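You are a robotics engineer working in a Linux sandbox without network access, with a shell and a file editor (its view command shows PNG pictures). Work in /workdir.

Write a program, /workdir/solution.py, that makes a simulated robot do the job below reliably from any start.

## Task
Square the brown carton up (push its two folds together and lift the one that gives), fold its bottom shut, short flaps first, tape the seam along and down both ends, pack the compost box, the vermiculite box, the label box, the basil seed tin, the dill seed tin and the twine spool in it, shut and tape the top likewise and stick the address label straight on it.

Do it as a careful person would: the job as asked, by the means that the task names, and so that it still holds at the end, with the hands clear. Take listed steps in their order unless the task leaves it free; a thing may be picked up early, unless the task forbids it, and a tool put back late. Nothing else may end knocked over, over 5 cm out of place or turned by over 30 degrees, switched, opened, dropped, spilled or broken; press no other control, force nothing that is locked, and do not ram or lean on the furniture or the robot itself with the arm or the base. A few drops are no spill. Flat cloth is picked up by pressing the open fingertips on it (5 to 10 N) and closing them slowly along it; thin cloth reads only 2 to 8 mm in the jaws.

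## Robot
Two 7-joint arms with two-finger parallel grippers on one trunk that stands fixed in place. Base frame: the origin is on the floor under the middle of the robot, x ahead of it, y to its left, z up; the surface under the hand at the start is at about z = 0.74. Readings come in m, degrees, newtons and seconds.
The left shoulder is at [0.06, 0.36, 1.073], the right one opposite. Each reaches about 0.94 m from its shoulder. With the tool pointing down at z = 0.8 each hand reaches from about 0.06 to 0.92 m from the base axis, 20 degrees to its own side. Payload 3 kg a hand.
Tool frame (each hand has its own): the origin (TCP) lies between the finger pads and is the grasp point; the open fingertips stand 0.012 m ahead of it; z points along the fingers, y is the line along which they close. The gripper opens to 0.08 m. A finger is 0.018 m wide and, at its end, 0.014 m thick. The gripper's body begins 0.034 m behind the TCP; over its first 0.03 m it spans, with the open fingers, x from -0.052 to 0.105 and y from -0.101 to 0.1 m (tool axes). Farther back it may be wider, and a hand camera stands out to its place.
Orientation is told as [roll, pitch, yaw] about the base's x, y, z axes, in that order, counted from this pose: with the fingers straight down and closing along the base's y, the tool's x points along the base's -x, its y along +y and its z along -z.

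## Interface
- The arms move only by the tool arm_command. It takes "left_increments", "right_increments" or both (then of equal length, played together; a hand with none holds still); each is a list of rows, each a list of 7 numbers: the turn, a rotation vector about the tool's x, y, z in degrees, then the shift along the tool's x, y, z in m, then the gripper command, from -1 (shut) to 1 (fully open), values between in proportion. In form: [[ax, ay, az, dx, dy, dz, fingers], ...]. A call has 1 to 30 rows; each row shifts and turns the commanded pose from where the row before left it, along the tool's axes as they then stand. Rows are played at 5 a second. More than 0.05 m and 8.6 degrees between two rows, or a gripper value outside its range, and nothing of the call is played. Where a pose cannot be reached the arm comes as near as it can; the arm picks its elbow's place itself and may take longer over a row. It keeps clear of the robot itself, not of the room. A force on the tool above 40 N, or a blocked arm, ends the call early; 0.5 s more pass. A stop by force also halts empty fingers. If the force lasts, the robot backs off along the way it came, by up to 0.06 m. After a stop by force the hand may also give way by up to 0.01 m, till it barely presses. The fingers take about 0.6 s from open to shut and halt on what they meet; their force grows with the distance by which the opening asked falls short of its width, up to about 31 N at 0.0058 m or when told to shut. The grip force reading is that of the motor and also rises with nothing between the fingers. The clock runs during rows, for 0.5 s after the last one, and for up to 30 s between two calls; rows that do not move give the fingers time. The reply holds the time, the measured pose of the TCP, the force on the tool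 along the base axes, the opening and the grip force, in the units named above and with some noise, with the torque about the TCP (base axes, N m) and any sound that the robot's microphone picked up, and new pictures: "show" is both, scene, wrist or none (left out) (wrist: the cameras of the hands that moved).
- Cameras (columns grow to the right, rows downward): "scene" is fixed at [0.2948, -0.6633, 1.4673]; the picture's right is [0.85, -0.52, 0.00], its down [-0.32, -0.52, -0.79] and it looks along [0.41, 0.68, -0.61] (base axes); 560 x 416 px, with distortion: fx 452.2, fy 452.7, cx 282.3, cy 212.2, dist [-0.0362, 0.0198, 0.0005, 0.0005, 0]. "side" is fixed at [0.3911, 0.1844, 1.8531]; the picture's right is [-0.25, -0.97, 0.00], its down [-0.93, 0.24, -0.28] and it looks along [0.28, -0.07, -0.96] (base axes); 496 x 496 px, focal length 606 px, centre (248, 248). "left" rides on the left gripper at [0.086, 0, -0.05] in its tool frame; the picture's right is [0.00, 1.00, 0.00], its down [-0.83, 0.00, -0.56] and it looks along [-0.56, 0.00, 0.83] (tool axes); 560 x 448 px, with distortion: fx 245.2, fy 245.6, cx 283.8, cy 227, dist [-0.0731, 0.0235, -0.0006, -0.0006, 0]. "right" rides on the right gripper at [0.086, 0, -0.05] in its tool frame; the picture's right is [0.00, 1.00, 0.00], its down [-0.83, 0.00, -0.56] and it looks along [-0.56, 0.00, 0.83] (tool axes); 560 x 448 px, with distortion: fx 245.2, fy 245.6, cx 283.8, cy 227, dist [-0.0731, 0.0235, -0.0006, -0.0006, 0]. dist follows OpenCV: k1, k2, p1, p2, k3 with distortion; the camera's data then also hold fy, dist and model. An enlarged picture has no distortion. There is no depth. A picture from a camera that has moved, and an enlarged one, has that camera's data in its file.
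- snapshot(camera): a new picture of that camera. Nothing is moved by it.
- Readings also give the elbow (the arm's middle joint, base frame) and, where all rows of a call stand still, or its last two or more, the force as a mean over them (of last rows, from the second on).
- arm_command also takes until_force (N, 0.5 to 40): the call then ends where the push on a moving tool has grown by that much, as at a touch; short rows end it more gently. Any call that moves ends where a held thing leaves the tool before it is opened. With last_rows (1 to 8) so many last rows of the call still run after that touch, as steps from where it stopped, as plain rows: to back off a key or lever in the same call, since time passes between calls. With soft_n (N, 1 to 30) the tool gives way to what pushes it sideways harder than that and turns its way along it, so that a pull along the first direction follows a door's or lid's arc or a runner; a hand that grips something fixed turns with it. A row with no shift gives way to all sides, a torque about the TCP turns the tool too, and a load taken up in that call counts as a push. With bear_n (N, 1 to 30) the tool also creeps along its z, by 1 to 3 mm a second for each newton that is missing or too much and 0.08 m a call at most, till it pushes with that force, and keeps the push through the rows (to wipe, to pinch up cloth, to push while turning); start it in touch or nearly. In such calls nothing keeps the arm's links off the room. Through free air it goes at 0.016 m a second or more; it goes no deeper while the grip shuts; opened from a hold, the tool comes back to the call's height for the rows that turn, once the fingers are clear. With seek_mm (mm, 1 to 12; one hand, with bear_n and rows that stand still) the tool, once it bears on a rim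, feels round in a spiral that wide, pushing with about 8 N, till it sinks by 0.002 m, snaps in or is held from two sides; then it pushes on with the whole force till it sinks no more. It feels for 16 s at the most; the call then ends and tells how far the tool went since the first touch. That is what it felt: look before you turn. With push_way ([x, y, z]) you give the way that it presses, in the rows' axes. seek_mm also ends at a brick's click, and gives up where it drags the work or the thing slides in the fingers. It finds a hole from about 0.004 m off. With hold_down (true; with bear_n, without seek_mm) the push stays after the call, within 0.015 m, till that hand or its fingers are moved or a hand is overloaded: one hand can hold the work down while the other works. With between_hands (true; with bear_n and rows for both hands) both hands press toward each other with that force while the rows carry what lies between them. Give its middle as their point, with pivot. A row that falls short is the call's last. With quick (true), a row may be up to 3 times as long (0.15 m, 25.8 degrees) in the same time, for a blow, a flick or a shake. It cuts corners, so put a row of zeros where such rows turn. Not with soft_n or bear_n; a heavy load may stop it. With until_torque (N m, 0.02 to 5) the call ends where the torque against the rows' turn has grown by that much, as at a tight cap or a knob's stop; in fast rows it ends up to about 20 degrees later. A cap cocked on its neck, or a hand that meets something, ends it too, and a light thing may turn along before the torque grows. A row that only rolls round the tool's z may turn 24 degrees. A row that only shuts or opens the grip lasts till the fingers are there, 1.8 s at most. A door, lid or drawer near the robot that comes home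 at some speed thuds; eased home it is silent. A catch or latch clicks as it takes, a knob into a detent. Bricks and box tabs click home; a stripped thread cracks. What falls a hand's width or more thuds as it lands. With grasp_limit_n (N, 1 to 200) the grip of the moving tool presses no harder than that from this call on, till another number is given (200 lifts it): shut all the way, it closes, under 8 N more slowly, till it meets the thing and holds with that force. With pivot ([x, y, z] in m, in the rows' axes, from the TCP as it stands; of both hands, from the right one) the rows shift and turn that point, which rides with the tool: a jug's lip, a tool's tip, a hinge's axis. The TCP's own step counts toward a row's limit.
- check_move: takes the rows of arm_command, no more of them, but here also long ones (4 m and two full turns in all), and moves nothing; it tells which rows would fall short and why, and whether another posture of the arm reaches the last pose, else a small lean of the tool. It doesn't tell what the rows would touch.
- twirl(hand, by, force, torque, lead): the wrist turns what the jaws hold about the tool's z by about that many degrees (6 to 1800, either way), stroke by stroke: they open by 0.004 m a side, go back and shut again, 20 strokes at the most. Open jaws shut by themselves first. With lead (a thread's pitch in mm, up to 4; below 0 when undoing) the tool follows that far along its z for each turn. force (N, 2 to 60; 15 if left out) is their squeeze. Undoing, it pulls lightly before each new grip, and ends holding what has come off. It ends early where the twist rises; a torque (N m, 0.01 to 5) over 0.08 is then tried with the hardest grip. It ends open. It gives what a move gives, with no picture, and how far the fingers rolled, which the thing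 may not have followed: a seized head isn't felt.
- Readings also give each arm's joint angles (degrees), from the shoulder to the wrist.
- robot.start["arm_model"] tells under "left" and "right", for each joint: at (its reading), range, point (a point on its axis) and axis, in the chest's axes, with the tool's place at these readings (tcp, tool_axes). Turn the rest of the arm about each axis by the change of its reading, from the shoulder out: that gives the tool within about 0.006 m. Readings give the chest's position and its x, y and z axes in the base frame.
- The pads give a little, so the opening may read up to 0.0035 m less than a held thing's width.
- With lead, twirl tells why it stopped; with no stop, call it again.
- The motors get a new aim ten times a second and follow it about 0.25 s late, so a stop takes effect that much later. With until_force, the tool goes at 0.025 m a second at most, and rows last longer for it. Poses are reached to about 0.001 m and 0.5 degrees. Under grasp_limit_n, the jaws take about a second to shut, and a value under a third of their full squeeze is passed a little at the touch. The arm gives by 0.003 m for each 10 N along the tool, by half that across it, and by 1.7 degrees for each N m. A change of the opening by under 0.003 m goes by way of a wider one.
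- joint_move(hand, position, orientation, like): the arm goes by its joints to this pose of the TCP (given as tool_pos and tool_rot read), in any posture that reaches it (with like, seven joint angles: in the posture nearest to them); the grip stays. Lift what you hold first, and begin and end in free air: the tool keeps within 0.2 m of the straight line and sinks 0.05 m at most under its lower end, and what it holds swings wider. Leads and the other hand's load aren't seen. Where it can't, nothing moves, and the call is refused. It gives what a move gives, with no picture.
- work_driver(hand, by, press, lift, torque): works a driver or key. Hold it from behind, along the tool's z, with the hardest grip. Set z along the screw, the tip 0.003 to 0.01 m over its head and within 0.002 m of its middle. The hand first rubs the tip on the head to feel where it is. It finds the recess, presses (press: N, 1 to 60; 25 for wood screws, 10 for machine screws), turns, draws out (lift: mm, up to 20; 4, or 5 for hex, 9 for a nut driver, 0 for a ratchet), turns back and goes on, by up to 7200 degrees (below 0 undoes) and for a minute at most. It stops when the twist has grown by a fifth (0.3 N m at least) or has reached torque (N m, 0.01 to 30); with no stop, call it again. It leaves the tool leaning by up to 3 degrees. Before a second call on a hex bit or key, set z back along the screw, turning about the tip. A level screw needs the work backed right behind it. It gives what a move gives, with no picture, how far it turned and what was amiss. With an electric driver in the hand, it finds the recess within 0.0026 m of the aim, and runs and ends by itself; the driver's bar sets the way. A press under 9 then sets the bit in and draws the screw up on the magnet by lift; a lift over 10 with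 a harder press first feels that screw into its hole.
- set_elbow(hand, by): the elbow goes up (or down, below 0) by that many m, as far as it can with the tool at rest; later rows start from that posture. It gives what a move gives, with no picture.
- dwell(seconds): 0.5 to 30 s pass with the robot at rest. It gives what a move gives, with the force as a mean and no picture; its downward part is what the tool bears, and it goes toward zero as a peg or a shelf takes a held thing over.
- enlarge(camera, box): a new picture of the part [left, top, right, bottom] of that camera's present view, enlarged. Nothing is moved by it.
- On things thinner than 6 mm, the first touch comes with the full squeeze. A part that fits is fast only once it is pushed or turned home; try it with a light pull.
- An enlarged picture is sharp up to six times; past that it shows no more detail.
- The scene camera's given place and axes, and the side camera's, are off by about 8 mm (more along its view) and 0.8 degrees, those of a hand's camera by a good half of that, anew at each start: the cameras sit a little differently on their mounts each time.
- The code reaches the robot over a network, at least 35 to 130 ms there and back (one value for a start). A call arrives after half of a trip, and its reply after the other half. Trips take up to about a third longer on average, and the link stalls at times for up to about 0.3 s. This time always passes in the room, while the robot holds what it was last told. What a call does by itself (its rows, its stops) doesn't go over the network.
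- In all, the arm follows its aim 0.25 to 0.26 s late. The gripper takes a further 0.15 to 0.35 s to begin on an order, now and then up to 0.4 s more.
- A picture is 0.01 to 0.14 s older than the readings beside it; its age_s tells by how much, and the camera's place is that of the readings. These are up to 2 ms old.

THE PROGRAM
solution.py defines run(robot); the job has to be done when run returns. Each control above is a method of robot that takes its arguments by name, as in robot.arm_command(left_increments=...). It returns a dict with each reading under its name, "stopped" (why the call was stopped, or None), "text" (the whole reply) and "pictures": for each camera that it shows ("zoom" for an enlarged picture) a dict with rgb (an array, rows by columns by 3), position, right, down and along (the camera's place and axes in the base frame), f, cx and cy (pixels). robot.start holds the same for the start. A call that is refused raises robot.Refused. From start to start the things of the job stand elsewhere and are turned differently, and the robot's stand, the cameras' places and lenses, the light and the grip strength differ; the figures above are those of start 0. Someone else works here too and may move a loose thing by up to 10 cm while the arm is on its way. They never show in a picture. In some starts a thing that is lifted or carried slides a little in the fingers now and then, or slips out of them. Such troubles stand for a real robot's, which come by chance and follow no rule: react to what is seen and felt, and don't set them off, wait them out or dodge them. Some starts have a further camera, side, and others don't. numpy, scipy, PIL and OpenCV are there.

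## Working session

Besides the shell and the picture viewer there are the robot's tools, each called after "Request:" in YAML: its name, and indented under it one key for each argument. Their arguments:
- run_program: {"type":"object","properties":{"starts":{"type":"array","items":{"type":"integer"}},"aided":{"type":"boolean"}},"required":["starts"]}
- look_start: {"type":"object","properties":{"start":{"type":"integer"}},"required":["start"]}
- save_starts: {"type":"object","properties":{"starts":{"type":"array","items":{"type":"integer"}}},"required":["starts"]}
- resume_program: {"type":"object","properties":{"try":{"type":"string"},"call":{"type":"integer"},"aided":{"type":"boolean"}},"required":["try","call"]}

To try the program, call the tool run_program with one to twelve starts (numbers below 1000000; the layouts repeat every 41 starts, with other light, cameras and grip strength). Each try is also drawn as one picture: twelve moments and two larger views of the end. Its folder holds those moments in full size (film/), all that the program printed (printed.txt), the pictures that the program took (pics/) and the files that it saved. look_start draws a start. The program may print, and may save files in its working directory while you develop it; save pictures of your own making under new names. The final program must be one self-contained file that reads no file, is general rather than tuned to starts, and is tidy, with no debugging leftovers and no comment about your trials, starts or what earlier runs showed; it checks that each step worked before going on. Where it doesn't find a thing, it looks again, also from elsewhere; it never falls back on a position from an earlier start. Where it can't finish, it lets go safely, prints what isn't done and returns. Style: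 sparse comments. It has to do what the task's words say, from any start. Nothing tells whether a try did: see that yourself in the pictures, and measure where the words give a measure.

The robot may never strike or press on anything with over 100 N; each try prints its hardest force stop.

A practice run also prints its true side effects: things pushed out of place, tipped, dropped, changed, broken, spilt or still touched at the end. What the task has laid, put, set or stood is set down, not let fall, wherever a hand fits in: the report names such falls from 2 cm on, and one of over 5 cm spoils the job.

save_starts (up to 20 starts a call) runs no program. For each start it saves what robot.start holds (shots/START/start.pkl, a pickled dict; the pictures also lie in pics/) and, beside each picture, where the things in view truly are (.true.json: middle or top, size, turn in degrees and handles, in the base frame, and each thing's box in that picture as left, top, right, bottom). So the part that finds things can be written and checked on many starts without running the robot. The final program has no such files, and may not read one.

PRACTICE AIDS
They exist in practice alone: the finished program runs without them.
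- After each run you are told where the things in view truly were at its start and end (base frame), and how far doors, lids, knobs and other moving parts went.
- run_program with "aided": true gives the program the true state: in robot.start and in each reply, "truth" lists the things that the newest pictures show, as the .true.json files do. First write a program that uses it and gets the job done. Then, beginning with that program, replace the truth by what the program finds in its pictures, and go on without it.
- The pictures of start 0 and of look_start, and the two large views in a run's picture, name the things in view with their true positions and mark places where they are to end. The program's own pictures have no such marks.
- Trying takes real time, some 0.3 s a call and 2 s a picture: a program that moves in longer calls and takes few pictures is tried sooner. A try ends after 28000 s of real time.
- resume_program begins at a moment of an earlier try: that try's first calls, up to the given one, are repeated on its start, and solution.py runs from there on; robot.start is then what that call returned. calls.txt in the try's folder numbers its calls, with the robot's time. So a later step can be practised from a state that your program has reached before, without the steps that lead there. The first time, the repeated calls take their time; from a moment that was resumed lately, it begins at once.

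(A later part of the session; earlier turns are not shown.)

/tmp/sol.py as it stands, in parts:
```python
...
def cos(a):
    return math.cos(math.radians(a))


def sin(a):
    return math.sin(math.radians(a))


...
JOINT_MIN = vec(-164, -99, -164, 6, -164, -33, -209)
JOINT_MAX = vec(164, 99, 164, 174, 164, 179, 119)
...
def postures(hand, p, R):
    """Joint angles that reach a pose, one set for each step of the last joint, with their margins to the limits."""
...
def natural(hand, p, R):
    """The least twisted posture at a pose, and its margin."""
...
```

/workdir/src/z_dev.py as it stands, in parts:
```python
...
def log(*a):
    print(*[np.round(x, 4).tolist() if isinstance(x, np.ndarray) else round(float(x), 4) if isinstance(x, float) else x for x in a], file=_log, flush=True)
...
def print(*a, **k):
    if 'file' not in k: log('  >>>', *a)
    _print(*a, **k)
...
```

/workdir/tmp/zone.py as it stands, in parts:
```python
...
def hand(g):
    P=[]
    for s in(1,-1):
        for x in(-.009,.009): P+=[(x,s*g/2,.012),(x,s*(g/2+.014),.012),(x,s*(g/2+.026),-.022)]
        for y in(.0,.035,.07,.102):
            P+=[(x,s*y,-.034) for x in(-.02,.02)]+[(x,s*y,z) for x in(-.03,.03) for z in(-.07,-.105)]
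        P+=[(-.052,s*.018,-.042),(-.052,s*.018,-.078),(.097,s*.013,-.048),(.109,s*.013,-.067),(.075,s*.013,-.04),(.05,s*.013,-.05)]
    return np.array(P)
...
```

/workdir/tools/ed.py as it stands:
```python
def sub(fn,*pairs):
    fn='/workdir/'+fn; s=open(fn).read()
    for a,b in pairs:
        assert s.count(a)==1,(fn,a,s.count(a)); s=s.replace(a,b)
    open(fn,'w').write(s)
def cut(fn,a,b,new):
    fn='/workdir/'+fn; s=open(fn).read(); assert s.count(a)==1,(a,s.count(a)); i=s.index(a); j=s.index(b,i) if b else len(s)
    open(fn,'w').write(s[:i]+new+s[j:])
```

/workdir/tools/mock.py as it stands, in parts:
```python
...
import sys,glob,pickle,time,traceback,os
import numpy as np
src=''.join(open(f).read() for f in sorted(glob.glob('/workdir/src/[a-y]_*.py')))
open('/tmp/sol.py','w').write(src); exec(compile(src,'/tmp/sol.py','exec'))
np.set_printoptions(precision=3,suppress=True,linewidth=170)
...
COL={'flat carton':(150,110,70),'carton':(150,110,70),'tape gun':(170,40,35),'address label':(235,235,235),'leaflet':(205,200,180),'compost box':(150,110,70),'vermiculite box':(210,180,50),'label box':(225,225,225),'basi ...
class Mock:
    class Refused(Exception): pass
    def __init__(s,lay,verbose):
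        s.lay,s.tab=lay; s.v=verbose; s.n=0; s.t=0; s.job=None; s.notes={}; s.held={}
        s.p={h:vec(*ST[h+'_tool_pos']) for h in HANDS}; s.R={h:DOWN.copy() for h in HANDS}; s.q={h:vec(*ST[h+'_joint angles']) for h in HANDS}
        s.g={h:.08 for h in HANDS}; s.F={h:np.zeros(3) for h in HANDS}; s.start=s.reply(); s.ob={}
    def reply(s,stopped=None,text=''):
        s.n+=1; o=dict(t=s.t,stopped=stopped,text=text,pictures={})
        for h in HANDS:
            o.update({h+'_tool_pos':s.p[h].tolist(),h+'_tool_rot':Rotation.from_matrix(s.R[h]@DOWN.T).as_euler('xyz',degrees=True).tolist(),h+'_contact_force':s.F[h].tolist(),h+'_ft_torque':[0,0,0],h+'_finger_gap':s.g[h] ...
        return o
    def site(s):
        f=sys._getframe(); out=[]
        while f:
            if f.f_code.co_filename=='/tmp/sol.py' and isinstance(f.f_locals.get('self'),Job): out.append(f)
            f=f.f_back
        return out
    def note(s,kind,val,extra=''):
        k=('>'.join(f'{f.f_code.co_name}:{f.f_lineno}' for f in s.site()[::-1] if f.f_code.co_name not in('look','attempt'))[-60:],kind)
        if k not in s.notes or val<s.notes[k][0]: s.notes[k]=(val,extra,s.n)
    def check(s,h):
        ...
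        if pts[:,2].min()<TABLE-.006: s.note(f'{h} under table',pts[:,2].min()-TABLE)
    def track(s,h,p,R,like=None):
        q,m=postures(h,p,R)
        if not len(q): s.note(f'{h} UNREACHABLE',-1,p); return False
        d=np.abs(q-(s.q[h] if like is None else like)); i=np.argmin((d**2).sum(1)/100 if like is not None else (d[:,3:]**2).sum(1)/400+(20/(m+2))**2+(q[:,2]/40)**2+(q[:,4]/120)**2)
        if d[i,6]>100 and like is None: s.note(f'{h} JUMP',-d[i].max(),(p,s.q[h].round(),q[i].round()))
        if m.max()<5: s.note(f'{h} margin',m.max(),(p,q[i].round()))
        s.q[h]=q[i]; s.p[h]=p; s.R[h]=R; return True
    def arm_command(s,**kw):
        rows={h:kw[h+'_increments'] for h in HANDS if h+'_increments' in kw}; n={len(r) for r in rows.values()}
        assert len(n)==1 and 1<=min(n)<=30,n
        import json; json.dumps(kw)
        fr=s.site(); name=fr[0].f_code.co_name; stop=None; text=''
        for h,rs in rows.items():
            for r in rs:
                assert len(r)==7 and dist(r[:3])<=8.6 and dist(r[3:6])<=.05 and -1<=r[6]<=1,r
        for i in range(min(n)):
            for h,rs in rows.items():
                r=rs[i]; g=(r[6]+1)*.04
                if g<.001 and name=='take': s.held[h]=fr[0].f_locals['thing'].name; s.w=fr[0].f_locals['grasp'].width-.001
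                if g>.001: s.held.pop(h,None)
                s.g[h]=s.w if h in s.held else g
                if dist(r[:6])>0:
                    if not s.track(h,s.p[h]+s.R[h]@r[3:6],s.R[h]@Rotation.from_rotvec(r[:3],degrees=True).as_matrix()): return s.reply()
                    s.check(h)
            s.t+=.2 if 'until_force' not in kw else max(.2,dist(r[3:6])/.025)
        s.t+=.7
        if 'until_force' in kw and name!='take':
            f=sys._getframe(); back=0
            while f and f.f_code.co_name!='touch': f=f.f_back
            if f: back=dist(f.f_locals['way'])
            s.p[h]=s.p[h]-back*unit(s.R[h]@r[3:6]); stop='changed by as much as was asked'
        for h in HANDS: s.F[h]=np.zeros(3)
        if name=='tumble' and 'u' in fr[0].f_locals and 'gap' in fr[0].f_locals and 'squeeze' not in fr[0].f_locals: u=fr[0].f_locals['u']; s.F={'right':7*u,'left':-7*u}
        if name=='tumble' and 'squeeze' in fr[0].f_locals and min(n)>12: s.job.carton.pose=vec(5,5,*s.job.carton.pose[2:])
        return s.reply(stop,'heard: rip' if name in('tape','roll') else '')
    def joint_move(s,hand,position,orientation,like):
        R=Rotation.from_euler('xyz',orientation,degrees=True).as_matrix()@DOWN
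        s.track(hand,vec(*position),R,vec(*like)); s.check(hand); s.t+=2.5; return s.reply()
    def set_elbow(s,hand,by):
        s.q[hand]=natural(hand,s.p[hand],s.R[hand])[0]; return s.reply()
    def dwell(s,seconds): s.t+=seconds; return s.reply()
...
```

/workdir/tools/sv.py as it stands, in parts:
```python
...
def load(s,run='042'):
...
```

```bash
cd /workdir && cat tools/kin.py | head -70; ls runs/049_start0; head -c 1500 runs/049_start0/calls.txt; ls runs/049_start0/pics | head -5
```

```text
import pickle,sys,numpy as np
sys.path.insert(0,'/workdir')
from lib0 import *
from builtins import print
M=pickle.load(open('/workdir/shots/0/start.pkl','rb'))['arm_model']
CH=V(0,0,1.073)
def rod(a,t):
    K=np.array([[0,-a[2],a[1]],[a[2],0,-a[0]],[-a[1],a[0],0]]); return np.eye(3)+np.sin(t)*K+(1-np.cos(t))*K@K
def fk(h,q):
    m=M[h]; R=np.eye(3); t=CH.copy(); P=[];A=[]
    for i in range(7):
        a=unit(m['axis'][i]); p=np.array(m['point'][i])
        P.append(R@p+t); A.append(R@a)
        Q=rod(a,np.radians(q[i]-m['at'][i])); t=t+R@(p-Q@p); R=R@Q
    return R@np.array(m['tcp'])+t, R@np.array(m['tool_axes']).T, np.array(P),np.array(A)
def ik(h,p,R,q0,it=60,null=0.05):
    q=np.array(q0,float); lo,hi=np.array(M[h]['range']).T; mid=(lo+hi)/2; half=(hi-lo)/2
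    for k in range(it):
        pp,RR,P,A=fk(h,q)
        e=np.r_[p-pp,0.3*Rot.from_matrix(R@RR.T).as_rotvec()]
        J=np.vstack([np.cross(A,pp-P).T,0.3*A.T])
        Ji=J.T@np.linalg.inv(J@J.T+1e-5*np.eye(6))
        x=(q-mid)/half
        g=-x**5*6-0.2*x*V(0,0,1,0,0.3,0,0)
        dq=Ji@e+(np.eye(7)-Ji@J)@g*null*(k<it-8)
        dq*=min(1,0.2/max(1e-9,abs(dq).max()))
        q=np.clip(q+np.degrees(dq),lo,hi)
    pp,RR,P,A=fk(h,q)
    return q,np.linalg.norm(p-pp)+0.3*np.linalg.norm(Rot.from_matrix(R@RR.T).as_rotvec())
def margin(h,q):
    lo,hi=np.array(M[h]['range']).T; return np.minimum(q-lo,hi-q).min()
def follow(h,poses,q0=None,n=6):
    q=np.array(M[h]['at'] if q0 is None else q0); p,R,_,_=fk(h,q); out=[]
    for pp,RR in poses:
        rv=Rot.from_matrix(RR@R.T).as_rotvec()
        for s in np.linspace(0,1,n+1)[1:]:
            q,e=ik(h,p+(pp-p)*s,Rot.from_rotvec(rv*s).as_matrix()@R,q,it=14 if s<1 else 40)
        p,R=pp,RR; out.append((q.copy(),e))
    return out
calls.txt
film
film.png
layout.pkl
log.txt
pics
pics.pkl
printed.txt
solution.py
state0.pkl
state1.pkl
state2.pkl
state3.pkl
1 1.2 s arm_command
2 3.1 s arm_command
3 3.2 s snapshot
4 3.4 s snapshot
5 5.5 s arm_command
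6 5.6 s snapshot
7 5.8 s snapshot
8 8.0 s arm_command
9 8.2 s snapshot
10 8.3 s snapshot
11 11.4 s arm_command
12 11.5 s snapshot
13 11.7 s snapshot
14 13.9 s arm_command
15 14.1 s snapshot
16 14.2 s snapshot
17 22.2 s arm_command
18 22.4 s snapshot
19 22.5 s snapshot
20 27.5 s arm_command
21 27.7 s snapshot
22 27.8 s snapshot
23 29.1 s arm_command
24 30.7 s arm_command
25 32.2 s arm_command
26 35.5 s arm_command
27 37.0 s arm_command
28 37.1 s snapshot
29 37.2 s snapshot
30 41.4 s arm_command
31 44.2 s arm_command
32 44.4 s snapshot
33 45.4 s arm_command
34 48.5 s arm_command
35 50.8 s arm_command
36 50.9 s snapshot
37 52.4 s arm_command
38 54.7 s arm_command
39 54.8 s snapshot
40 56.1 s arm_command
41 58.4 s arm_command
42 60.6 s arm_command
43 62.1 s arm_command
44 62.2 s snapshot
45 65.5 s arm_command
46 66.8 s arm_command
47 68.6 s arm_command
48 70.0 s arm_command
49 71.2 s arm_command
50 72.8 s arm_command
51 74.9 s arm_command
52 77.9 s arm_command
53 80.5 s arm_command
54 84.4 s arm_command
55 85.8 s arm_command
56 88.5 s arm_command
57 89.9 s set_elbow
58 93.4 s arm_command
59 101.0 s dwell
60 105.0 s arm_command
61 106.2 s arm_command
62 107.4 s arm_command
63 111.4 s arm_command
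64 111.5 s snapshot
65 111.7 s snapshot
66 113.8 s arm_command
67 115.7 s joint_move
68 117.2 s joint_move
69 118.5 s joint_move
70 120.5 s joint_move
71 122.2 s joint_move
72 123.9 s joint_move
7000_left.json
000_left.png
000_right.json
000_right.png
000_scene.json
```

```bash
cd /workdir && cat > tools/fol.py <<'E'
import pickle,numpy as np,re,glob
from scipy.spatial.transform import Rotation as Rot
M=pickle.load(open('/workdir/shots/0/start.pkl','rb'))['arm_model']
def rod(a,t):
    K=np.array([[0,-a[2],a[1]],[a[2],0,-a[0]],[-a[1],a[0],0]]); return np.eye(3)+np.sin(t)*K+(1-np.cos(t))*K@K
AX={h:[np.array(a)/np.linalg.norm(a) for a in M[h]['axis']] for h in ('left','right')}
def fk(h,q):
    m=M[h]; R=np.eye(3); t=np.array([0,0,1.073]); P=[];A=[]
    for i in range(7):
        a=AX[h][i]; p=np.array(m['point'][i]); P.append(R@p+t); A.append(R@a)
        Q=rod(a,np.radians(q[i]-m['at'][i])); t=t+R@(p-Q@p); R=R@Q
    return R@np.array(m['tcp'])+t, R@np.array(m['tool_axes']).T, np.array(P),np.array(A)
def jac(h,q):
    p,R,P,A=fk(h,q); return p,R,np.vstack([np.cross(A,p-P).T,.3*A.T])
def minnorm(h,q,p1,R1,W=np.ones(7)):
    q=np.array(q,float); p0,R0,_=jac(h,q); rv=Rot.from_matrix(R1@R0.T).as_rotvec()
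    n=int(max(np.linalg.norm(p1-p0)/.01,np.linalg.norm(rv)/.03))+1
    for s in list(np.arange(1,n+1)/n)+[1,1]:
        p,R,J=jac(h,q); e=np.r_[p0+(p1-p0)*s-p,.3*Rot.from_matrix(Rot.from_rotvec(rv*s).as_matrix()@R0@R.T).as_rotvec()]
        q+=np.degrees(W*(J.T@np.linalg.solve((J*W)@J.T+1e-7*np.eye(6),e)))
    return q
def pairs(runs):
    out=[]
    for d in runs:
        kinds={int(l.split()[0]):l.split()[-1] for l in open(d+'/calls.txt')}; last={}; t0=0
        for l in open(d+'/log.txt'):
            m=re.match(r'(\d+) ([\d.]+) (\S+)',l)
            if not m: continue
            n,t=int(m[1]),float(m[2])
            for h,q in re.findall(r'\|([lr]) .*? q(\[.*?\])',l):
                h={'l':'left','r':'right'}[h]; q=np.array(eval(q),float)
                if h in last and kinds.get(n)=='arm_command': out.append((h,last[h],q,t-t0,m[3][-40:],d[-10:],n))
                last[h]=q
            t0=t
    return out
if __name__=='__main__':
    np.set_printoptions(precision=0,suppress=True,linewidth=200)
    D=pairs(glob.glob('/workdir/runs/049_start[07]')); print(len(D))
    for h,a,b,dt,w,d,n in D:
        p0,R0,_=jac(h,a); p1,R1,J=jac(h,b); L=np.linalg.norm(p1-p0); A=np.degrees(Rot.from_matrix(R1@R0.T).magnitude())
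        if L>.25 or A>45: continue
        q=minnorm(h,a,p1,R1); r=b-q
        if abs(r).max()>4: print(n,h[0],f'{L:.3f} {A:.0f} {dt:.1f}',a,b,r,w[-22:])
        else: print('.',end='')
E
python3 tools/fol.py | cut -c1-190 | head -70
```

```text
351
.............31 r 0.216 32 2.8 [  4.   8.  17. 143.  -5.  29. -80.] [ -2.  18.   4. 130. -41.  42. -50.] [-6.  0.  6. -0. -2.  1.  1.] proach:1136>travel:350
.............................63 l 0.211 11 4.0 [-160.   41.  156.  152.  -17.   68.  -82.] [-120.   32.  143.  139.  -10.   63.  -60.] [ 24.   6. -21.  -0. -13.   1.  11.] easure:1105>travel
..73 l 0.104 1 1.3 [-108.   35.  127.  165.  -86.   23.   14.] [ -62.   17.   85.  154. -125.   17.   60.] [ -7.   8.   6.   2.   6.   6. -11.] nd_up:1430>tumble:1410
........82 r 0.083 2 1.6 [-36. -86.  63. 152.  80.  84. -46.] [-41. -81.  77. 148.  90.  73. -47.] [ 1.  4.  0. -0. -2. -4. -0.] bottom:1484>splay:1457
.................98 r 0.125 36 6.4 [-35. -82.  76. 155.  74.  89. -45.] [-38. -82.  90. 152. 115.  59. -54.] [-0.  6.  0. -1. -2. -5. -2.] om:1488>fold_pair:1478
..........121 r 0.067 1 2.0 [-85.  62.  81. 136. -76.  -4.  31.] [-72.  43.  66. 142. -61. -26.  25.] [-2.  2.  2.  1.  3.  2. -4.] 56>tape:1590>roll:1577
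122 r 0.021 1 2.6 [-72.  43.  66. 142. -61. -26.  25.] [-71.  41.  68. 145. -53. -28.  19.] [-2.  2.  2.  1.  3.  2. -4.] 56>tape:1591>touch:289
..........134 r 0.102 1 2.0 [-117.   12.  165.  157.   30.  -32.  -25.] [-107.   20.  165.  138.   86.  -26.  -82.] [ 47.  -3. -40.  -5.   9. -15. -18.] tempt:1764>let_go:1747
.137 r 0.220 0 1.8 [-132.  -11.  131.  112.  -18.   69.  -64.] [-137.  -37.  136.  119.    1.   42.  -68.] [ 5. -2. -5.  0.  6. -0. -4.] t_down:1190>travel:350
.....149 r 0.066 1 3.2 [-138.  -36.  137.  119.    1.   42.  -70.] [-139.  -46.  139.  117.   10.   37.  -73.] [ 3. -2. -3. -0.  5.  0. -3.] 36>seal:1552>take:1151
...........168 r 0.063 10 3.4 [-113.   14.  139.  159.  -12.  -31.    6.] [-118.   12.  165.  157.   28.  -32.  -23.] [ 6.  0. -5. -0.  2. -0. -3.] 56>tape:1610>press:283
169 r 0.009 3 1.3 [-118.   12.  165.  157.   28.  -32.  -23.] [-114.   12.  165.  155.   39.  -33.  -33.] [ 6.  0. -5. -0.  2. -1. -2.] 56>tape:1610>press:283
170 r 0.091 1 1.8 [-114.   12.  165.  155.   39.  -33.  -33.] [-102.   19.  161.  136.   89.  -29.  -87.] [ 28.   1. -25.   0.  -6.  -8.   1.] tempt:1764>let_go:1747
..........198 r 0.063 0 2.0 [-87.  69.  85. 137. -70.   8.  22.] [-74.  45.  68. 139. -73. -19.  35.] [-2.  3.  2.  1.  3.  2. -5.] 56>tape:1590>roll:1577
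.......206 r 0.051 10 3.4 [-125.   14.  150.  158.  -18.  -26.   12.] [-115.   14.  164.  154.   41.  -27.  -35.] [ 31.  -0. -26.  -3.  19.  -3. -20.] 56>tape:1610>press:283
207 r 0.055 9 2.3 [-115.   14.  164.  154.   41.  -27.  -35.] [-104.    9.  165.  147.   63.  -33.  -57.] [ 14.   0. -13.  -1.   1.  -2.  -2.] 56>tape:1610>press:283
208 r 0.085 1 1.9 [-104.    9.  165.  147.   63.  -33.  -57.] [ -99.   14.  162.  129.  101.  -33. -101.] [ 5.  0. -5.  0. -1. -1.  1.] tempt:1764>let_go:1747
.210 r 0.016 7 1.0 [ -98.   14.  161.  128.  102.  -33. -102.] [-105.    9.  163.  118.  124.  -32. -128.] [-11.  -1.  10.  -1.   4.   1.  -3.] et_down:1189>steer:321
..........................................69 l 0.096 0 1.8 [ 14.  22.  25. 166.  23. -15. -47.] [-12. -11.  60. 169.  53.  14. -64.] [ 8.  3. -9.  1. -6. -3.  4.] tempt:1764>let_go:1747
.........82 l 0.116 8 4.3 [-45.  -9.  91. 155.  20.  26. -32.] [ 22.  12.  11. 170.  -8.  -9. -19.] [ 122.   27. -143.   11. -100.  -16.   77.] n_flat:1335>travel:350
...........90 l 0.012 5 2.6 [ 23.  24.   8. 168.  -9. -26. -21.] [  3.  29.  27. 170.   0. -32. -36.] [-15.   2.  17.   0.  15.   1. -15.] up:1369>open_flat:1359
...92 l 0.057 1 1.9 [ -2.  29.  29. 172.   0. -34. -38.] [ 66.  16. -51. 174. -57. -32.  14.] [ 87.   6. -93.  -6. -38. -10.  36.] up:1369>open_flat:1360
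........115 l 0.104 1 1.5 [  30.  -25.   34.  160.  148.  -24. -154.] [ -22.  -31.   98.  163.  133.    0. -117.] [  2.  -2.   2.   2. -10.   2.  14.] nd_up:1430>tumble:1410
115 r 0.105 1 1.5 [ -54.  -17.   71.  146.   82.   66. -168.] [ -44.   26.   69.  146.   71.   26. -177.] [-12.   8.  12.   1.  -7.  -8.   3.] nd_up:1430>tumble:1410
................................................174 r 0.059 10 3.4 [-135.   18.  162.  162.  -16.  -25.   14.] [-107.   17.  163.  156.   52.  -30.  -42.] [ 50.  -3. -40.  -5.  36.  -7. -38.
175 r 0.031 3 1.5 [-107.   17.  163.  156.   52.  -30.  -42.] [-102.   13.  164.  154.   60.  -34.  -47.] [ 4.  0. -4. -0.  1. -1. -1.] 56>tape:1610>press:283
176 r 0.025 1 1.3 [-102.   13.  164.  154.   60.  -34.  -47.] [-100.   17.  162.  152.   68.  -33.  -58.] [ 4.  0. -4. -0.  1. -1. -1.] tempt:1764>let_go:1747
....184 r 0.026 13 2.1 [ -87.   50.  120.  123.  122.  -24. -151.] [ -84.   38.  105.  108.  164.  -33. -199.] [ -9. -20. -11.  -5.  41.  10. -34.] et_down:1189>steer:321
.188 r 0.027 13 2.2 [ -87.   50.  120.  123.  121.  -25. -150.] [ -85.   37.  105.  109.  164.  -32. -200.] [ -9. -20. -11.  -6.  42.  11. -36.] et_down:1189>steer:321
```

```bash
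cd /workdir && cat > tools/tr.sh <<'E'
#!/bin/bash
# tr.sh RUN K N: the N lines before the K-th Trouble
awk -v k=$2 '/>>>/{c++; if(c==k){print; exit}} {print}' /workdir/runs/$1/log.txt | grep -v ' PIC ' | sed -E 's/ [a-z_<>:0-9]*>([a-z_]+:[0-9]+>[a-z_]+:[0-9]+) / \1 /; s/the force on the tool changed by as much.*/touch/; s/\(the readings are.*//' | tail -n $3 | cut -c1-${4:-215}
E
chmod +x tools/tr.sh; tools/tr.sh 049_start5 1 14; echo; tools/tr.sh 049_start7 1 16; echo; tools/tr.sh 049_start7 3 8; echo; tools/tr.sh 049_start5 6 8
```

```text
118 221.2 tape:1583>steer:312 |r [0.651,-0.25,1.113] F[0.2,-0.1,-4.4] g0.022 q[-83,56,96,129,-40,26,-2]
119 222.7 tape:1583>steer:312 |r [0.664,-0.24,1.064] F[0.4,-0.3,-4.1] g0.022 q[-77,77,85,129,-65,10,12]
    hub [0.9, 4.9, 3.6] {'yaw': 132.0, 'tilt': 90}
121 225.3 tape:1590>roll:1577 |r [0.636,-0.208,1.015] F[-0.5,0.1,-4.5] g0.022 q[-71,64,73,132,-73,-7,22]
122 227.9 tape:1591>touch:289 |r [0.624,-0.196,1.016] F[0.3,0.0,-4.1] g0.022 q[-68,56,70,134,-71,-14,25] 
      ! ['heard: rip', "stopped in row 10 (right hand): touch
123 229.7 tape:1595>roll:1577 |r [0.623,-0.194,1.016] F[3.5,-3.4,-3.8] g0.022 q[-67,55,69,134,-70,-16,25]
124 232.4 tape:1595>roll:1577 |r [0.622,-0.195,1.057] F[3.1,-5.3,-3.1] g0.022 q[-74,59,78,135,-71,-7,26] 
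      ! ['heard: rip']
125 238.5 tape:1598>roll:1577 |r [0.59,-0.158,1.096] F[-0.4,-1.0,1.2] g0.022 q[-73,31,80,140,-63,-22,30] 
      ! ['heard: rip']
126 241.1 tape:1600>press:283 |r [0.59,-0.158,1.096] F[0.1,0.0,-1.8] g0.022 q[-73,31,80,140,-63,-22,30] 
      ! ['stopped in row 4 (left hand): the force on the tool passed its limit at 45 N 
  >>> Trouble: stopped in row 4 (left hand): the force on the tool passed its limit at 45 N 

56 83.6 put_aside:1231>take:1150 |l [0.843,0.311,0.808] F[1.2,0.0,-0.9] g0.080 q[-2,66,11,54,-12,61,-82]
57 85.7 put_aside:1231>take:1151 |l [0.843,0.311,0.768] F[0.2,-0.5,0.7] g0.080 q[-2,71,11,51,-12,59,-82]
58 87.5 take:1152>grip:279 |l [0.843,0.311,0.768] F[0.2,-0.4,0.6] g0.068 q[-2,71,11,51,-12,59,-82]
59 88.8 put_aside:1231>take:1158 |l [0.843,0.312,0.838] F[0.5,-0.2,-0.3] g0.068 q[-3,62,12,56,-12,63,-82]
60 91.8 set_down:1190>travel:350 |l [0.829,0.326,0.83] F[0.5,0.2,0.1] g0.068 q[-5,59,12,64,-12,59,-82]
61 93.0 put_aside:1232>set_down:1194 |l [0.829,0.326,0.793] F[0.6,1.0,-0.5] g0.068 q[-4,62,11,62,-12,56,-82]
62 95.2 set_down:1195>touch:289 |l [0.828,0.326,0.768] F[-0.1,-0.7,0.2] g0.068 q[-4,65,11,61,-12,55,-82] 
      ! ["stopped in row 8 (left hand): touch
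63 97.0 set_down:1198>grip:279 |l [0.828,0.326,0.768] F[0.3,0.5,0.7] g0.080 q[-4,65,11,61,-12,55,-82]
64 98.3 put_aside:1232>set_down:1200 |l [0.829,0.326,0.839] F[-0.9,0.2,-0.5] g0.080 q[-5,58,12,64,-12,59,-82]
    follow vermiculite box True [0.8289, 0.3256, 0.5773] [1.0, 1.0] err(mm,deg) [0.9, -0.4] 0.6 tilt 0 age 0 
66 102.2 open_flat:1335>travel:350 |l [0.327,0.163,0.785] F[0.3,0.5,0.1] g0.060 q[10,14,29,169,23,-9,-46] |r [0.514,-0.173,0.798] F[0.2,-0.5,0.3] g0.040 q[-1,24,20,134,25,29,-35]
67 103.4 square_up:1369>open_flat:1336 |l [0.328,0.162,0.763] F[0.7,1.0,-0.3] g0.060 q[13,20,26,167,23,-14,-47] |r [0.514,-0.173,0.768] F[0.1,0.9,0.5] g0.040 q[-1,29,19,133,25,26,-36]
68 105.2 open_flat:1338>touch:289 |l [0.327,0.162,0.754] F[-0.2,-0.3,-0.3] g0.060 q[14,22,25,166,23,-15,-47] 
      ! ['stopped in row 7 (left hand): the force on the tool passed its limit at 40 N 
  >>> Trouble: stopped in row 7 (left hand): the force on the tool passed its limit at 40 N 

174 326.3 tape:1610>press:283 |r [0.438,-0.043,1.109] F[0.2,-6.5,5.0] g0.023 q[-107,17,163,156,52,-30,-42] 
      ! ['the left forearm leant on something, up to 12 N', 'heard: rip, rip']
175 327.8 tape:1610>press:283 |r [0.424,-0.025,1.103] F[1.4,-12.1,-1.6] g0.029 q[-102,13,164,154,60,-34,-47] 
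      ! ['right hand out of reach, approached as far as the arm can: row 5 (row 5: joint 3, 6 at its end (1 is at the shoulder); short by 0.004 m and 1.0 degrees)', 'the left forearm leant on something, up to 13 N']
  >>> Trouble: the roller did not follow the seam.
176 329.1 attempt:1764>let_go:1747 |r [0.424,-0.032,1.127] F[0.2,-5.4,-5.8] g0.026 q[-100,17,162,152,68,-33,-58] 
      ! ['right hand out of reach, approached as far as the arm can: row 4 (row 4: the arm would meet the other arm; short by 0.018 m and 0.0 degrees)', 'the left forearm leant on something, up to 28 N', 'stopped in
  >>> Trouble: stopped in row 4 (left hand): the arm was blocked (hand on something outside).

    hub [-0.2, 4.1, 1.9] {'yaw': -139.0, 'tilt': 0}
302 556.4 tape:1583>steer:312 |r [0.636,-0.314,1.028] F[0.0,0.4,-3.8] g0.022 q[-48,22,60,106,-21,72,-20]
303 558.3 tape:1583>steer:312 |r [0.648,-0.264,1.096] F[-0.4,-0.8,-4.3] g0.022 q[-83,47,96,126,-32,35,-7]
304 559.8 tape:1583>steer:312 |r [0.664,-0.241,1.064] F[0.6,-0.1,-5.0] g0.022 q[-77,74,84,130,-61,9,8]
    hub [-0.1, 4.8, 2.8] {'yaw': 132.0, 'tilt': 90}
306 562.0 tape:1590>roll:1577 |r [0.636,-0.208,1.016] F[0.5,0.4,0.7] g0.000 q[-71,63,73,134,-65,-8,16] 
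      ! ['stopped in row 6 (right hand): the held thing left the tool; the commanded pose is now the measured one']
  >>> Trouble: stopped in row 6 (right hand): the held thing left the tool.
```

```bash
cd /workdir && grep -A48 '^68 105' runs/049_start7/log.txt | grep -v ' PIC ' | sed -E 's/ [a-z_<>:0-9]*>([a-z_]+:[0-9]+>[a-z_]+:[0-9]+) / \1 /; s/the force on the tool changed by as much.*/touch/; s/\(the readings are.*//' | cut -c1-200; grep -E 'follow flat|find flat|mounts' runs/049_start7/log.txt | cut -c1-200
```

```text
68 105.2 open_flat:1338>touch:289 |l [0.327,0.162,0.754] F[-0.2,-0.3,-0.3] g0.060 q[14,22,25,166,23,-15,-47] 
      ! ['stopped in row 7 (left hand): the force on the tool passed its limit at 40 N 
  >>> Trouble: stopped in row 7 (left hand): the force on the tool passed its limit at 40 N 
69 107.0 attempt:1764>let_go:1747 |l [0.328,0.162,0.854] F[0.9,-1.6,-0.5] g0.060 q[-12,-11,60,169,53,14,-64]
70 108.8 attempt:1764>let_go:1747 |r [0.514,-0.172,0.868] F[-0.7,0.2,-0.3] g0.040 q[-2,14,20,136,25,38,-32]
71 112.0 rest:1027>travel:350 |l [0.4,0.402,1.078] F[-0.3,-0.2,1.0] g0.060 q[-25,-40,16,153,11,66,-107] |r [0.399,-0.4,1.081] F[0.2,-0.1,-0.1] g0.040 q[-8,-38,2,153,1,66,-98]
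72 116.0 approach:1136>travel:350 |l [0.368,0.089,0.873] F[-0.1,-1.6,0.5] g0.060 q[-46,-7,90,154,16,27,-31] |r [0.485,-0.122,0.872] F[-0.6,-0.1,0.3] g0.060 q[9,11,19,140,-7,30,-85]
    follow flat carton True [0.4276, -0.0164, 299.3056] [0.88, 0.88] err(mm,deg) [-0.8, 0.2] 0.3 tilt 0 age 0 
75 117.6 bring_flat:1301>drag:1237 |l [0.369,0.09,0.775] F[-0.6,-0.2,0.9] g0.060 q[-91,-26,142,148,54,19,-58] |r [0.487,-0.121,0.777] F[0.0,0.0,0.6] g0.060 q[14,26,13,137,-18,18,-77]
76 119.1 drag:1240>touch:289 |l [0.369,0.089,0.762] F[0.1,-0.3,1.9] g0.060 q[-93,-28,146,146,58,18,-62] 
      ! ["stopped in row 2 (left hand): touch
77 120.5 drag:1240>touch:289 |r [0.487,-0.122,0.765] F[-0.4,-0.5,0.7] g0.060 q[15,28,12,137,-19,17,-76] 
      ! ["stopped in row 2 (right hand): touch
78 123.7 bring_flat:1301>drag:1242 |l [0.361,0.086,0.762] F[1.2,2.2,5.5] g0.060 q[-90,-28,144,147,61,19,-62] |r [0.481,-0.124,0.765] F[1.9,-0.5,7.4] g0.059 q[14,27,12,138,-19,16,-77]
79 125.3 bring_flat:1301>drag:1243 |l [0.359,0.085,0.87] F[1.5,0.2,0.3] g0.060 q[-45,-9,91,155,20,26,-32] |r [0.48,-0.125,0.872] F[0.0,0.8,0.8] g0.060 q[7,10,21,141,-7,30,-86]
    follow flat carton True [0.4206, -0.0197, 299.9937] [0.88, 0.87] err(mm,deg) [-0.9, 0.2] -0.0 tilt 0 age 0 
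82 129.6 open_flat:1335>travel:350 |l [0.318,0.156,0.785] F[0.3,-0.1,0.4] g0.060 q[22,12,11,170,-8,-9,-19] |r [0.509,-0.173,0.797] F[0.4,-0.3,0.8] g0.040 q[2,24,16,135,27,30,-37]
83 130.8 square_up:1369>open_flat:1336 |l [0.318,0.156,0.763] F[-0.5,0.5,-0.1] g0.060 q[27,18,7,168,-6,-14,-21] |r [0.509,-0.174,0.767] F[0.3,0.2,0.8] g0.040 q[2,28,16,134,28,26,-38]
84 132.7 open_flat:1338>touch:289 |l [0.319,0.156,0.754] F[-0.3,0.1,-0.9] g0.060 q[28,21,6,168,-5,-16,-21] 
      ! ["stopped in row 7 (left hand): touch
85 134.1 open_flat:1338>touch:289 |r [0.509,-0.174,0.764] F[-0.8,-0.2,-0.1] g0.040 q[2,29,16,134,28,26,-39] 
      ! ["stopped in row 4 (right hand): touch
86 135.0 square_up:1369>open_flat:1343 |l [0.324,0.148,0.754] F[0.6,0.2,-0.1] g0.060 q[28,21,7,166,-5,-14,-21] |r [0.509,-0.173,0.768] F[0.3,0.5,-0.3] g0.040 q[2,28,16,134,27,26,-38]
87 136.7 open_flat:1344>touch:289 |r [0.501,-0.159,0.768] F[1.4,-1.0,-0.8] g0.040 q[4,28,17,134,28,25,-37] 
      ! ["stopped in row 2 (right hand): touch
88 138.7 square_up:1369>open_flat:1359 |l [0.321,0.152,0.754] F[-4.3,7.8,2.1] g0.060 q[28,21,6,167,-4,-14,-21] |r [0.498,-0.153,0.788] F[4.7,-8.4,0.2] g0.042 q[4,25,18,136,28,27,-35]
89 141.6 square_up:1369>open_flat:1359 |l [0.321,0.152,0.755] F[-1.8,3.0,-1.7] g0.060 q[23,24,8,168,-9,-26,-21] |r [0.484,-0.129,0.856] F[1.5,-2.5,0.4] g0.041 q[6,14,19,138,28,34,-30]
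90 144.2 square_up:1369>open_flat:1359 |l [0.324,0.151,0.761] F[-2.9,2.9,-0.6] g0.060 q[3,29,27,170,0,-32,-36] |r [0.46,-0.088,0.892] F[1.2,-3.0,2.5] g0.041 q[12,7,20,141,16,33,-11]
91 148.0 square_up:1369>open_flat:1359 |l [0.316,0.166,0.764] F[-3.5,7.0,-1.8] g0.060 q[-2,29,29,172,0,-34,-38] |r [0.427,-0.027,0.908] F[1.7,-4.6,10.6] g0.041 q[19,6,22,139,8,34,4]
92 149.9 square_up:1369>open_flat:1360 |l [0.306,0.181,0.818] F[0.4,0.5,0.5] g0.060 q[66,16,-51,174,-57,-32,14] 
      ! ["left hand out of reach, approached as far as the arm can: row 3 (row 3: the arm would meet the robot's body; short by 0.03 m and 0.0 degrees)"]
93 150.7 rest:1027>travel:350 |l [0.306,0.181,0.818] F[0.0,-0.6,0.0] g0.060 q[66,16,-50,174,-57,-32,14] 
      ! ["left hand out of reach, approached as far as the arm can: row 1 (row 1: the arm would meet the robot's body; short by 0.03 m and 0.0 degrees)"]
   REFUSED travel:350>steer:312 joint_move it found no way there; nothing moved
   REFUSED travel:350>steer:312 joint_move it found no way there; nothing moved
   REFUSED travel:350>steer:312 joint_move it found no way there; nothing moved
   REFUSED travel:350>steer:312 joint_move it found no way there; nothing moved
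   REFUSED travel:350>steer:312 joint_move it found no way there; nothing moved
   REFUSED travel:350>steer:312 joint_move it found no way there; nothing moved
94 154.5 travel:350>steer:312 |l [0.361,0.31,0.971] F[-0.7,-0.6,-0.5] g0.060 q[66,-80,-67,166,-63,77,-25]
95 156.0 travel:350>steer:312 |l [0.385,0.364,1.036] F[1.4,-0.8,0.6] g0.060 q[42,-52,-42,159,-32,67,-59]
96 157.3 travel:350>steer:312 |l [0.4,0.401,1.08] F[-0.1,0.7,0.1] g0.060 q[25,-43,-28,152,-20,69,-79]
97 160.6 open_flat:1363>overbend:1383 |r [0.376,0.059,0.869] F[-1.7,0.6,1.9] g0.040 q[31,16,22,132,-11,32,31]
98 168.2 overbend:1384>wait:297 |l [0.4,0.401,1.08] F[0.4,0.3,-0.1] g0.060 q[25,-43,-28,152,-20,69,-79] |r [0.376,0.059,0.869] F[0.3,0.9,1.2] g0.040 q[31,16,22,132,-11,32,31]
99 172.2 open_flat:1363>overbend:1385 |r [0.428,-0.031,0.908] F[-0.2,-0.6,10.3] g0.040 q[18,6,22,139,7,34,5]
    find flat carton True [0.6017, 0.0116, 262.5885] [0.5, 0.44] err(mm,deg) [1.1, 3.9] 0.6 tilt 0 age 0 
   mounts [-0.7362, 4.6492, 5.6858, -4.4888, -3.8221, 5.2748, -0.134, 0.8564, 0.4607] [-2.0487, -6.6485, 1.757, -2.0447, -3.0368, -2.0332, 0.132, -0.8418, 0.4264] 
    follow flat carton True [0.6008, 0.0077, 262.5561] [0.88, 0.88] err(mm,deg) [0.3, -0.0] 0.6 tilt 0 age 0 
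    follow flat carton True [0.4272, -0.0166, 299.2954] [0.88, 0.88] err(mm,deg) [-1.1, 0.0] 0.3 tilt 0 age 0 
    follow flat carton True [0.4276, -0.0164, 299.3056] [0.88, 0.88] err(mm,deg) [-0.8, 0.2] 0.3 tilt 0 age 0 
    follow flat carton True [0.4206, -0.0197, 299.9937] [0.88, 0.87] err(mm,deg) [-0.9, 0.2] -0.0 tilt 0 age 0 
```

View /workdir/runs/049_start5/film.png

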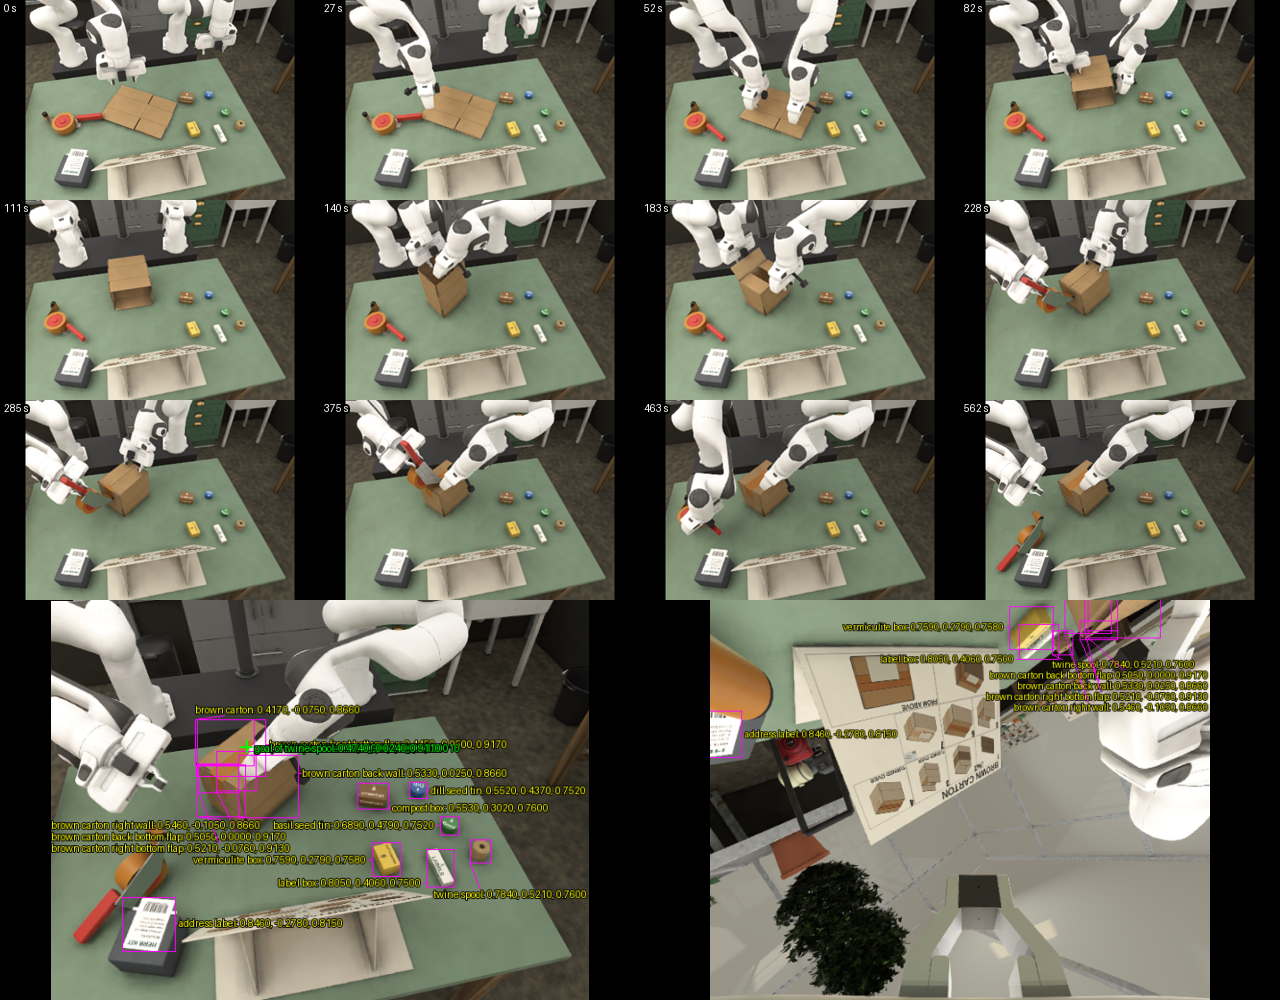

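```bash
cd /workdir
grep -H 'passed its limit' runs/0[2-4]*/log.txt | grep -v '>>>' | cut -c1-150 | head -20
PYTHONPATH=tools python3 - <<'E'
from ed import *
cut('tools/mock.py',"    def track(","    def arm_command(",'''    def track(s,h,p,R,like=None):
        if like is not None:
            q,m=postures(h,p,R)
            if not len(q): raise s.Refused('no')
            i=np.argmin(((q-like)**2).sum(1)); q1,ok=fol.follow(h,q[i],*s.off(h,p,R))
            P=np.array([fol.fk(h,s.q[h]+(q1-s.q[h])*t)[0] for t in np.linspace(0,1,9)]); dev=np.linalg.norm(P-np.linspace(P[0],P[-1],9),axis=1).max()
            if dev>.2 or P[:,2].min()<min(P[0,2],P[-1,2])-.05: s.note(f'{h} REFUSED',-dev); raise s.Refused('no way')
            if dev>.05: s.note(f'{h} jm swing',-dev)
        else: q1,ok=fol.follow(h,s.q[h],*s.off(h,p,R))
        m=np.minimum(q1-JOINT_MIN,JOINT_MAX-q1); m[[0,2]]+=10*(abs(q1[1])<25)
        if not ok: s.note(f'{h} SHORT',-1,(p,q1.round())); return False
        if m.min()<3 or q1[3]>169: s.note(f'{h} margin j{m.argmin()+1}',m.min(),(p,q1.round()))
        s.q[h]=q1; s.p[h]=p; s.R[h]=R; return True
    def off(s,h,p,R): return p,R
''')
sub('tools/mock.py',("import numpy as np\n","import numpy as np\nsys.path.insert(0,'/workdir/tools'); import fol\n"),
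("        s.q[hand]=natural(hand,s.p[hand],s.R[hand])[0]; return s.reply()","        s.q[hand]=fol.elbow_up(hand,s.q[hand]); s.t+=2; return s.reply()"),
("        s.t+=.7\n","        s.t+=.7\n        if TRACE and TRACE in [f.f_code.co_name for f in fr]: print('      ',s.n,fr[0].f_code.co_name,fr[0].f_lineno,*[(h[0],s.p[h],s.q[h].round()) for h in rows])\n"),
("s.check(hand); s.t+=2.5; return","s.check(hand); s.t+=2.5\n        if TRACE and TRACE in [f.f_code.co_name for f in s.site()]: print('       jm',hand[0],s.p[hand],s.q[hand].round())\n        return"),
("class Mock:","TRACE=os.environ.get('TRACE')\nclass Mock:"))
sub('tools/fol.py',("def pairs(",'''LO,HI=np.array(M['left']['range'],float).T
def follow(h,q,p1,R1):
    q=np.array(q,float)
    for k in range(40):
        p,R,J=jac(h,q); e=np.r_[p1-p,.3*Rot.from_matrix(R1@R.T).as_rotvec()]
        if np.linalg.norm(e)<2e-4: return q,True
        W=np.ones(7)
        for _ in range(3):
            dq=np.degrees(W*(J.T@np.linalg.solve((J*W)@J.T+1e-5*np.eye(6),e))); dq*=min(1,4/max(1e-9,abs(dq).max()))
            bad=((q+dq>HI)|(q+dq<LO))&(W>0)
            if not bad.any(): break
            W[bad]=0
        q=np.clip(q+dq,LO,HI)
    return q,np.linalg.norm(e)<.002
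def elbow_up(h,q):
    p,R,P,_=fk(h,q)
    for _ in range(80):
        n=np.linalg.svd(jac(h,q)[2])[2][-1]; best=None
        for sg in (3,-3):
            c,ok=follow(h,q+sg*n,p,R); z=fk(h,c)[2][3][2]
            if ok and (c>LO).all() and (c<HI).all() and z>fk(h,q)[2][3][2]+1e-5: best=c
        if best is None: break
        q=best
    return q
def pairs('''))
E
python3 -c "
import sys; sys.path.insert(0,'tools'); import fol; print(fol.LO,fol.HI,fol.M['right']['range'])"; TRACE=tape python3 tools/mock.py -v 0 | cut -c1-200 | head -50
```

```text
runs/020_start0/log.txt:   ! ['stopped in row 8 (right hand): the force on the tool passed its limit at 48 N (the readings are from after the stop); t
runs/044_start0/log.txt:      ! ['stopped in row 18 (right hand): the force on the tool passed its limit at 53 N (the readings are from after the stop
runs/044_start0/log.txt:<run_path>.Failed: a move was stopped (stopped in row 18 (right hand): the force on the tool passed its limit at 53 N (the rea
runs/044_start9/log.txt:      ! ['stopped in row 18 (right hand): the force on the tool passed its limit at 48 N (the readings are from after the stop
runs/044_start9/log.txt:<run_path>.Failed: a move was stopped (stopped in row 18 (right hand): the force on the tool passed its limit at 48 N (the rea
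runs/045_start9/log.txt:      ! ['stopped in row 1 (right hand): the force on the tool passed its limit at 40 N (the readings are from after the stop)
runs/045_start9/log.txt:      ! ['stopped in row 2 (right hand): the force on the tool passed its limit at 40 N (the readings are from after the stop)
runs/045_start9/log.txt:<run_path>.Failed: stopped in row 2 (right hand): the force on the tool passed its limit at 40 N (the readings are from after 
runs/049_start5/log.txt:      ! ['stopped in row 4 (left hand): the force on the tool passed its limit at 45 N (the readings are from after the stop);
runs/049_start7/log.txt:      ! ['stopped in row 7 (left hand): the force on the tool passed its limit at 40 N (the readings are from after the stop);
[-164.  -99. -164.    6. -164.  -33. -209.] [164.  99. 164. 174. 164. 179. 119.] [[-164.0, 164.0], [-99.0, 99.0], [-164.0, 164.0], [6.0, 174.0], [-164.0, 164.0], [-33.0, 179.0], [-209.0, 119.0]]
   find the things 20 15
   square the carton 66 98
   stand it on end 87 133
       120 tape 1581 ('r', array([ 0.627, -0.393,  1.002]), array([-31.,  17.,  38., 111., -34.,  72., -48.]))
       jm r [ 0.626 -0.365  1.032] [-67.  18.  73. 116. -24.  63. -43.]
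       jm r [ 0.623 -0.294  1.108] [-93.  56. 100. 135. -42.  28.  -7.]
       jm r [ 0.628 -0.275  1.063] [-85.  67.  82. 136. -74.   0.  26.]
       126 roll 1577 ('r', array([ 0.604, -0.241,  1.015]), array([-70.,  42.,  64., 141., -65., -27.,  28.]))
       127 tape 1591 ('r', array([ 0.586, -0.214,  1.015]), array([-66.,  37.,  63., 145., -56., -33.,  24.]))
       128 roll 1577 ('r', array([ 0.591, -0.223,  1.015]), array([-67.,  38.,  64., 144., -58., -31.,  25.]))
       129 roll 1577 ('r', array([ 0.591, -0.223,  1.057]), array([-76.,  38.,  73., 143., -64., -26.,  33.]))
       130 roll 1577 ('r', array([ 0.565, -0.185,  1.096]), array([-87.,  16.,  89., 148., -55., -33.,  32.]))
       131 tape 1600 ('r', array([ 0.565, -0.185,  1.096]), array([-87.,  16.,  89., 148., -55., -33.,  32.]))
       132 tape 1601 ('r', array([ 0.531, -0.136,  1.096]), array([-94.,  17., 108., 156., -32., -33.,  18.]))
       133 hold_aside 1628 ('l', array([0.418, 0.025, 0.953]), array([-69.,  10., 106., 156., -19.,  -1.,  -1.]))
       134 hold_aside 1629 ('l', array([0.514, 0.003, 0.941]), array([-35.,  67.,  81., 108., -34.,  70., -88.]))
       135 hold_flaps 1503 ('l', array([0.514, 0.003, 0.933]), array([-35.,  68.,  80., 108., -35.,  70., -88.]))
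       136 tape 1610 ('r', array([ 0.504, -0.098,  1.105]), array([-108.,   15.,  134.,  159.,  -11.,  -33.,    4.]))
0 FAILED shut and tape its bottom the roller did not follow the seam ['<lambda>:1736', 'seal:1556', 'tape:1613']
     63 square_up:1371>measure:1105 left margin j3 0.117 (array([0.45 , 0.2  , 1.117]), array([-144.,   27.,  164.,  140.,    4.,   62.,  -70.]))
     75 stand_up:1430>tumble:1421 left margin j6 0.435 (array([0.417, 0.109, 0.939]), array([-101.,  -13.,  121.,  132., -133.,  -33.,   93.]))
     75 stand_up:1430>tumble:1421 left SHORT -1 (array([0.421, 0.108, 0.946]), array([-139.,  -10.,  161.,  128., -145.,  -33.,  106.]))
     76 stand_up:1430>tumble:1422 left margin j6 0.253 (array([0.418, 0.108, 0.936]), array([-120.,  -12.,  141.,  130., -138.,  -33.,   98.]))
     76 stand_up:1430>tumble:1422 left SHORT -1 (array([0.419, 0.108, 0.934]), array([-140.,  -11.,  161.,  129., -142.,  -33.,  102.]))
     77 stand_up:1430>tumble:1423 left SHORT -1 (array([0.419, 0.11 , 0.931]), array([-142.,  -12.,  161.,  131., -136.,  -33.,   97.]))
     78 stand_up:1433>measure:1105 left SHORT -1 (array([0.418, 0.108, 0.966]), array([-137.,   -6.,  161.,  128., -151.,  -33.,  112.]))
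     79 stand_up:1433>measure:1105 left jm swing -0.175 
     79 stand_up:1433>measure:1105 left hand near carton 0.005 
     82 stand_up:1433>measure:1105 right hand near carton 0.006 
     123 <lambda>:1736>seal:1556>tape:1583 right jm swing -0.061 
     127 <lambda>:1736>seal:1556>tape:1591 right margin j6 0.202 (array([ 0.587, -0.216,  1.015]), array([-66.,  37.,  63., 145., -56., -33.,  24.]))
     128 <lambda>:1736>seal:1556>tape:1595>roll:1577 right margin j6 1.816 (array([ 0.591, -0.223,  1.015]), array([-67.,  38.,  64., 144., -58., -31.,  25.]))
     130 <lambda>:1736>seal:1556>tape:1598>roll:1577 right margin j6 0.123 (array([ 0.566, -0.186,  1.098]), array([-87.,  16.,  90., 148., -56., -33.,  34.]))
     131 <lambda>:1736>seal:1556>tape:1600 right margin j6 0.123 (array([ 0.565, -0.185,  1.096]), array([-87.,  16.,  89., 148., -55., -33.,  32.]))
     132 <lambda>:1736>seal:1556>tape:1601 right margin j6 0.123 (array([ 0.563, -0.182,  1.096]), array([-87.,  16.,  91., 149., -53., -33.,  31.]))
     137 <lambda>:1736>seal:1556>tape:1610 right margin j6 0.012 (array([ 0.498, -0.089,  1.106]), array([-110.,   14.,  140.,  160.,   -5.,  -33.,   -1.]))
     137 <lambda>:1736>seal:1556>tape:1610 right SHORT -1 (array([ 0.469, -0.048,  1.112]), array([-119.,   13.,  164.,  159.,   21.,  -33.,  -19.]))
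```

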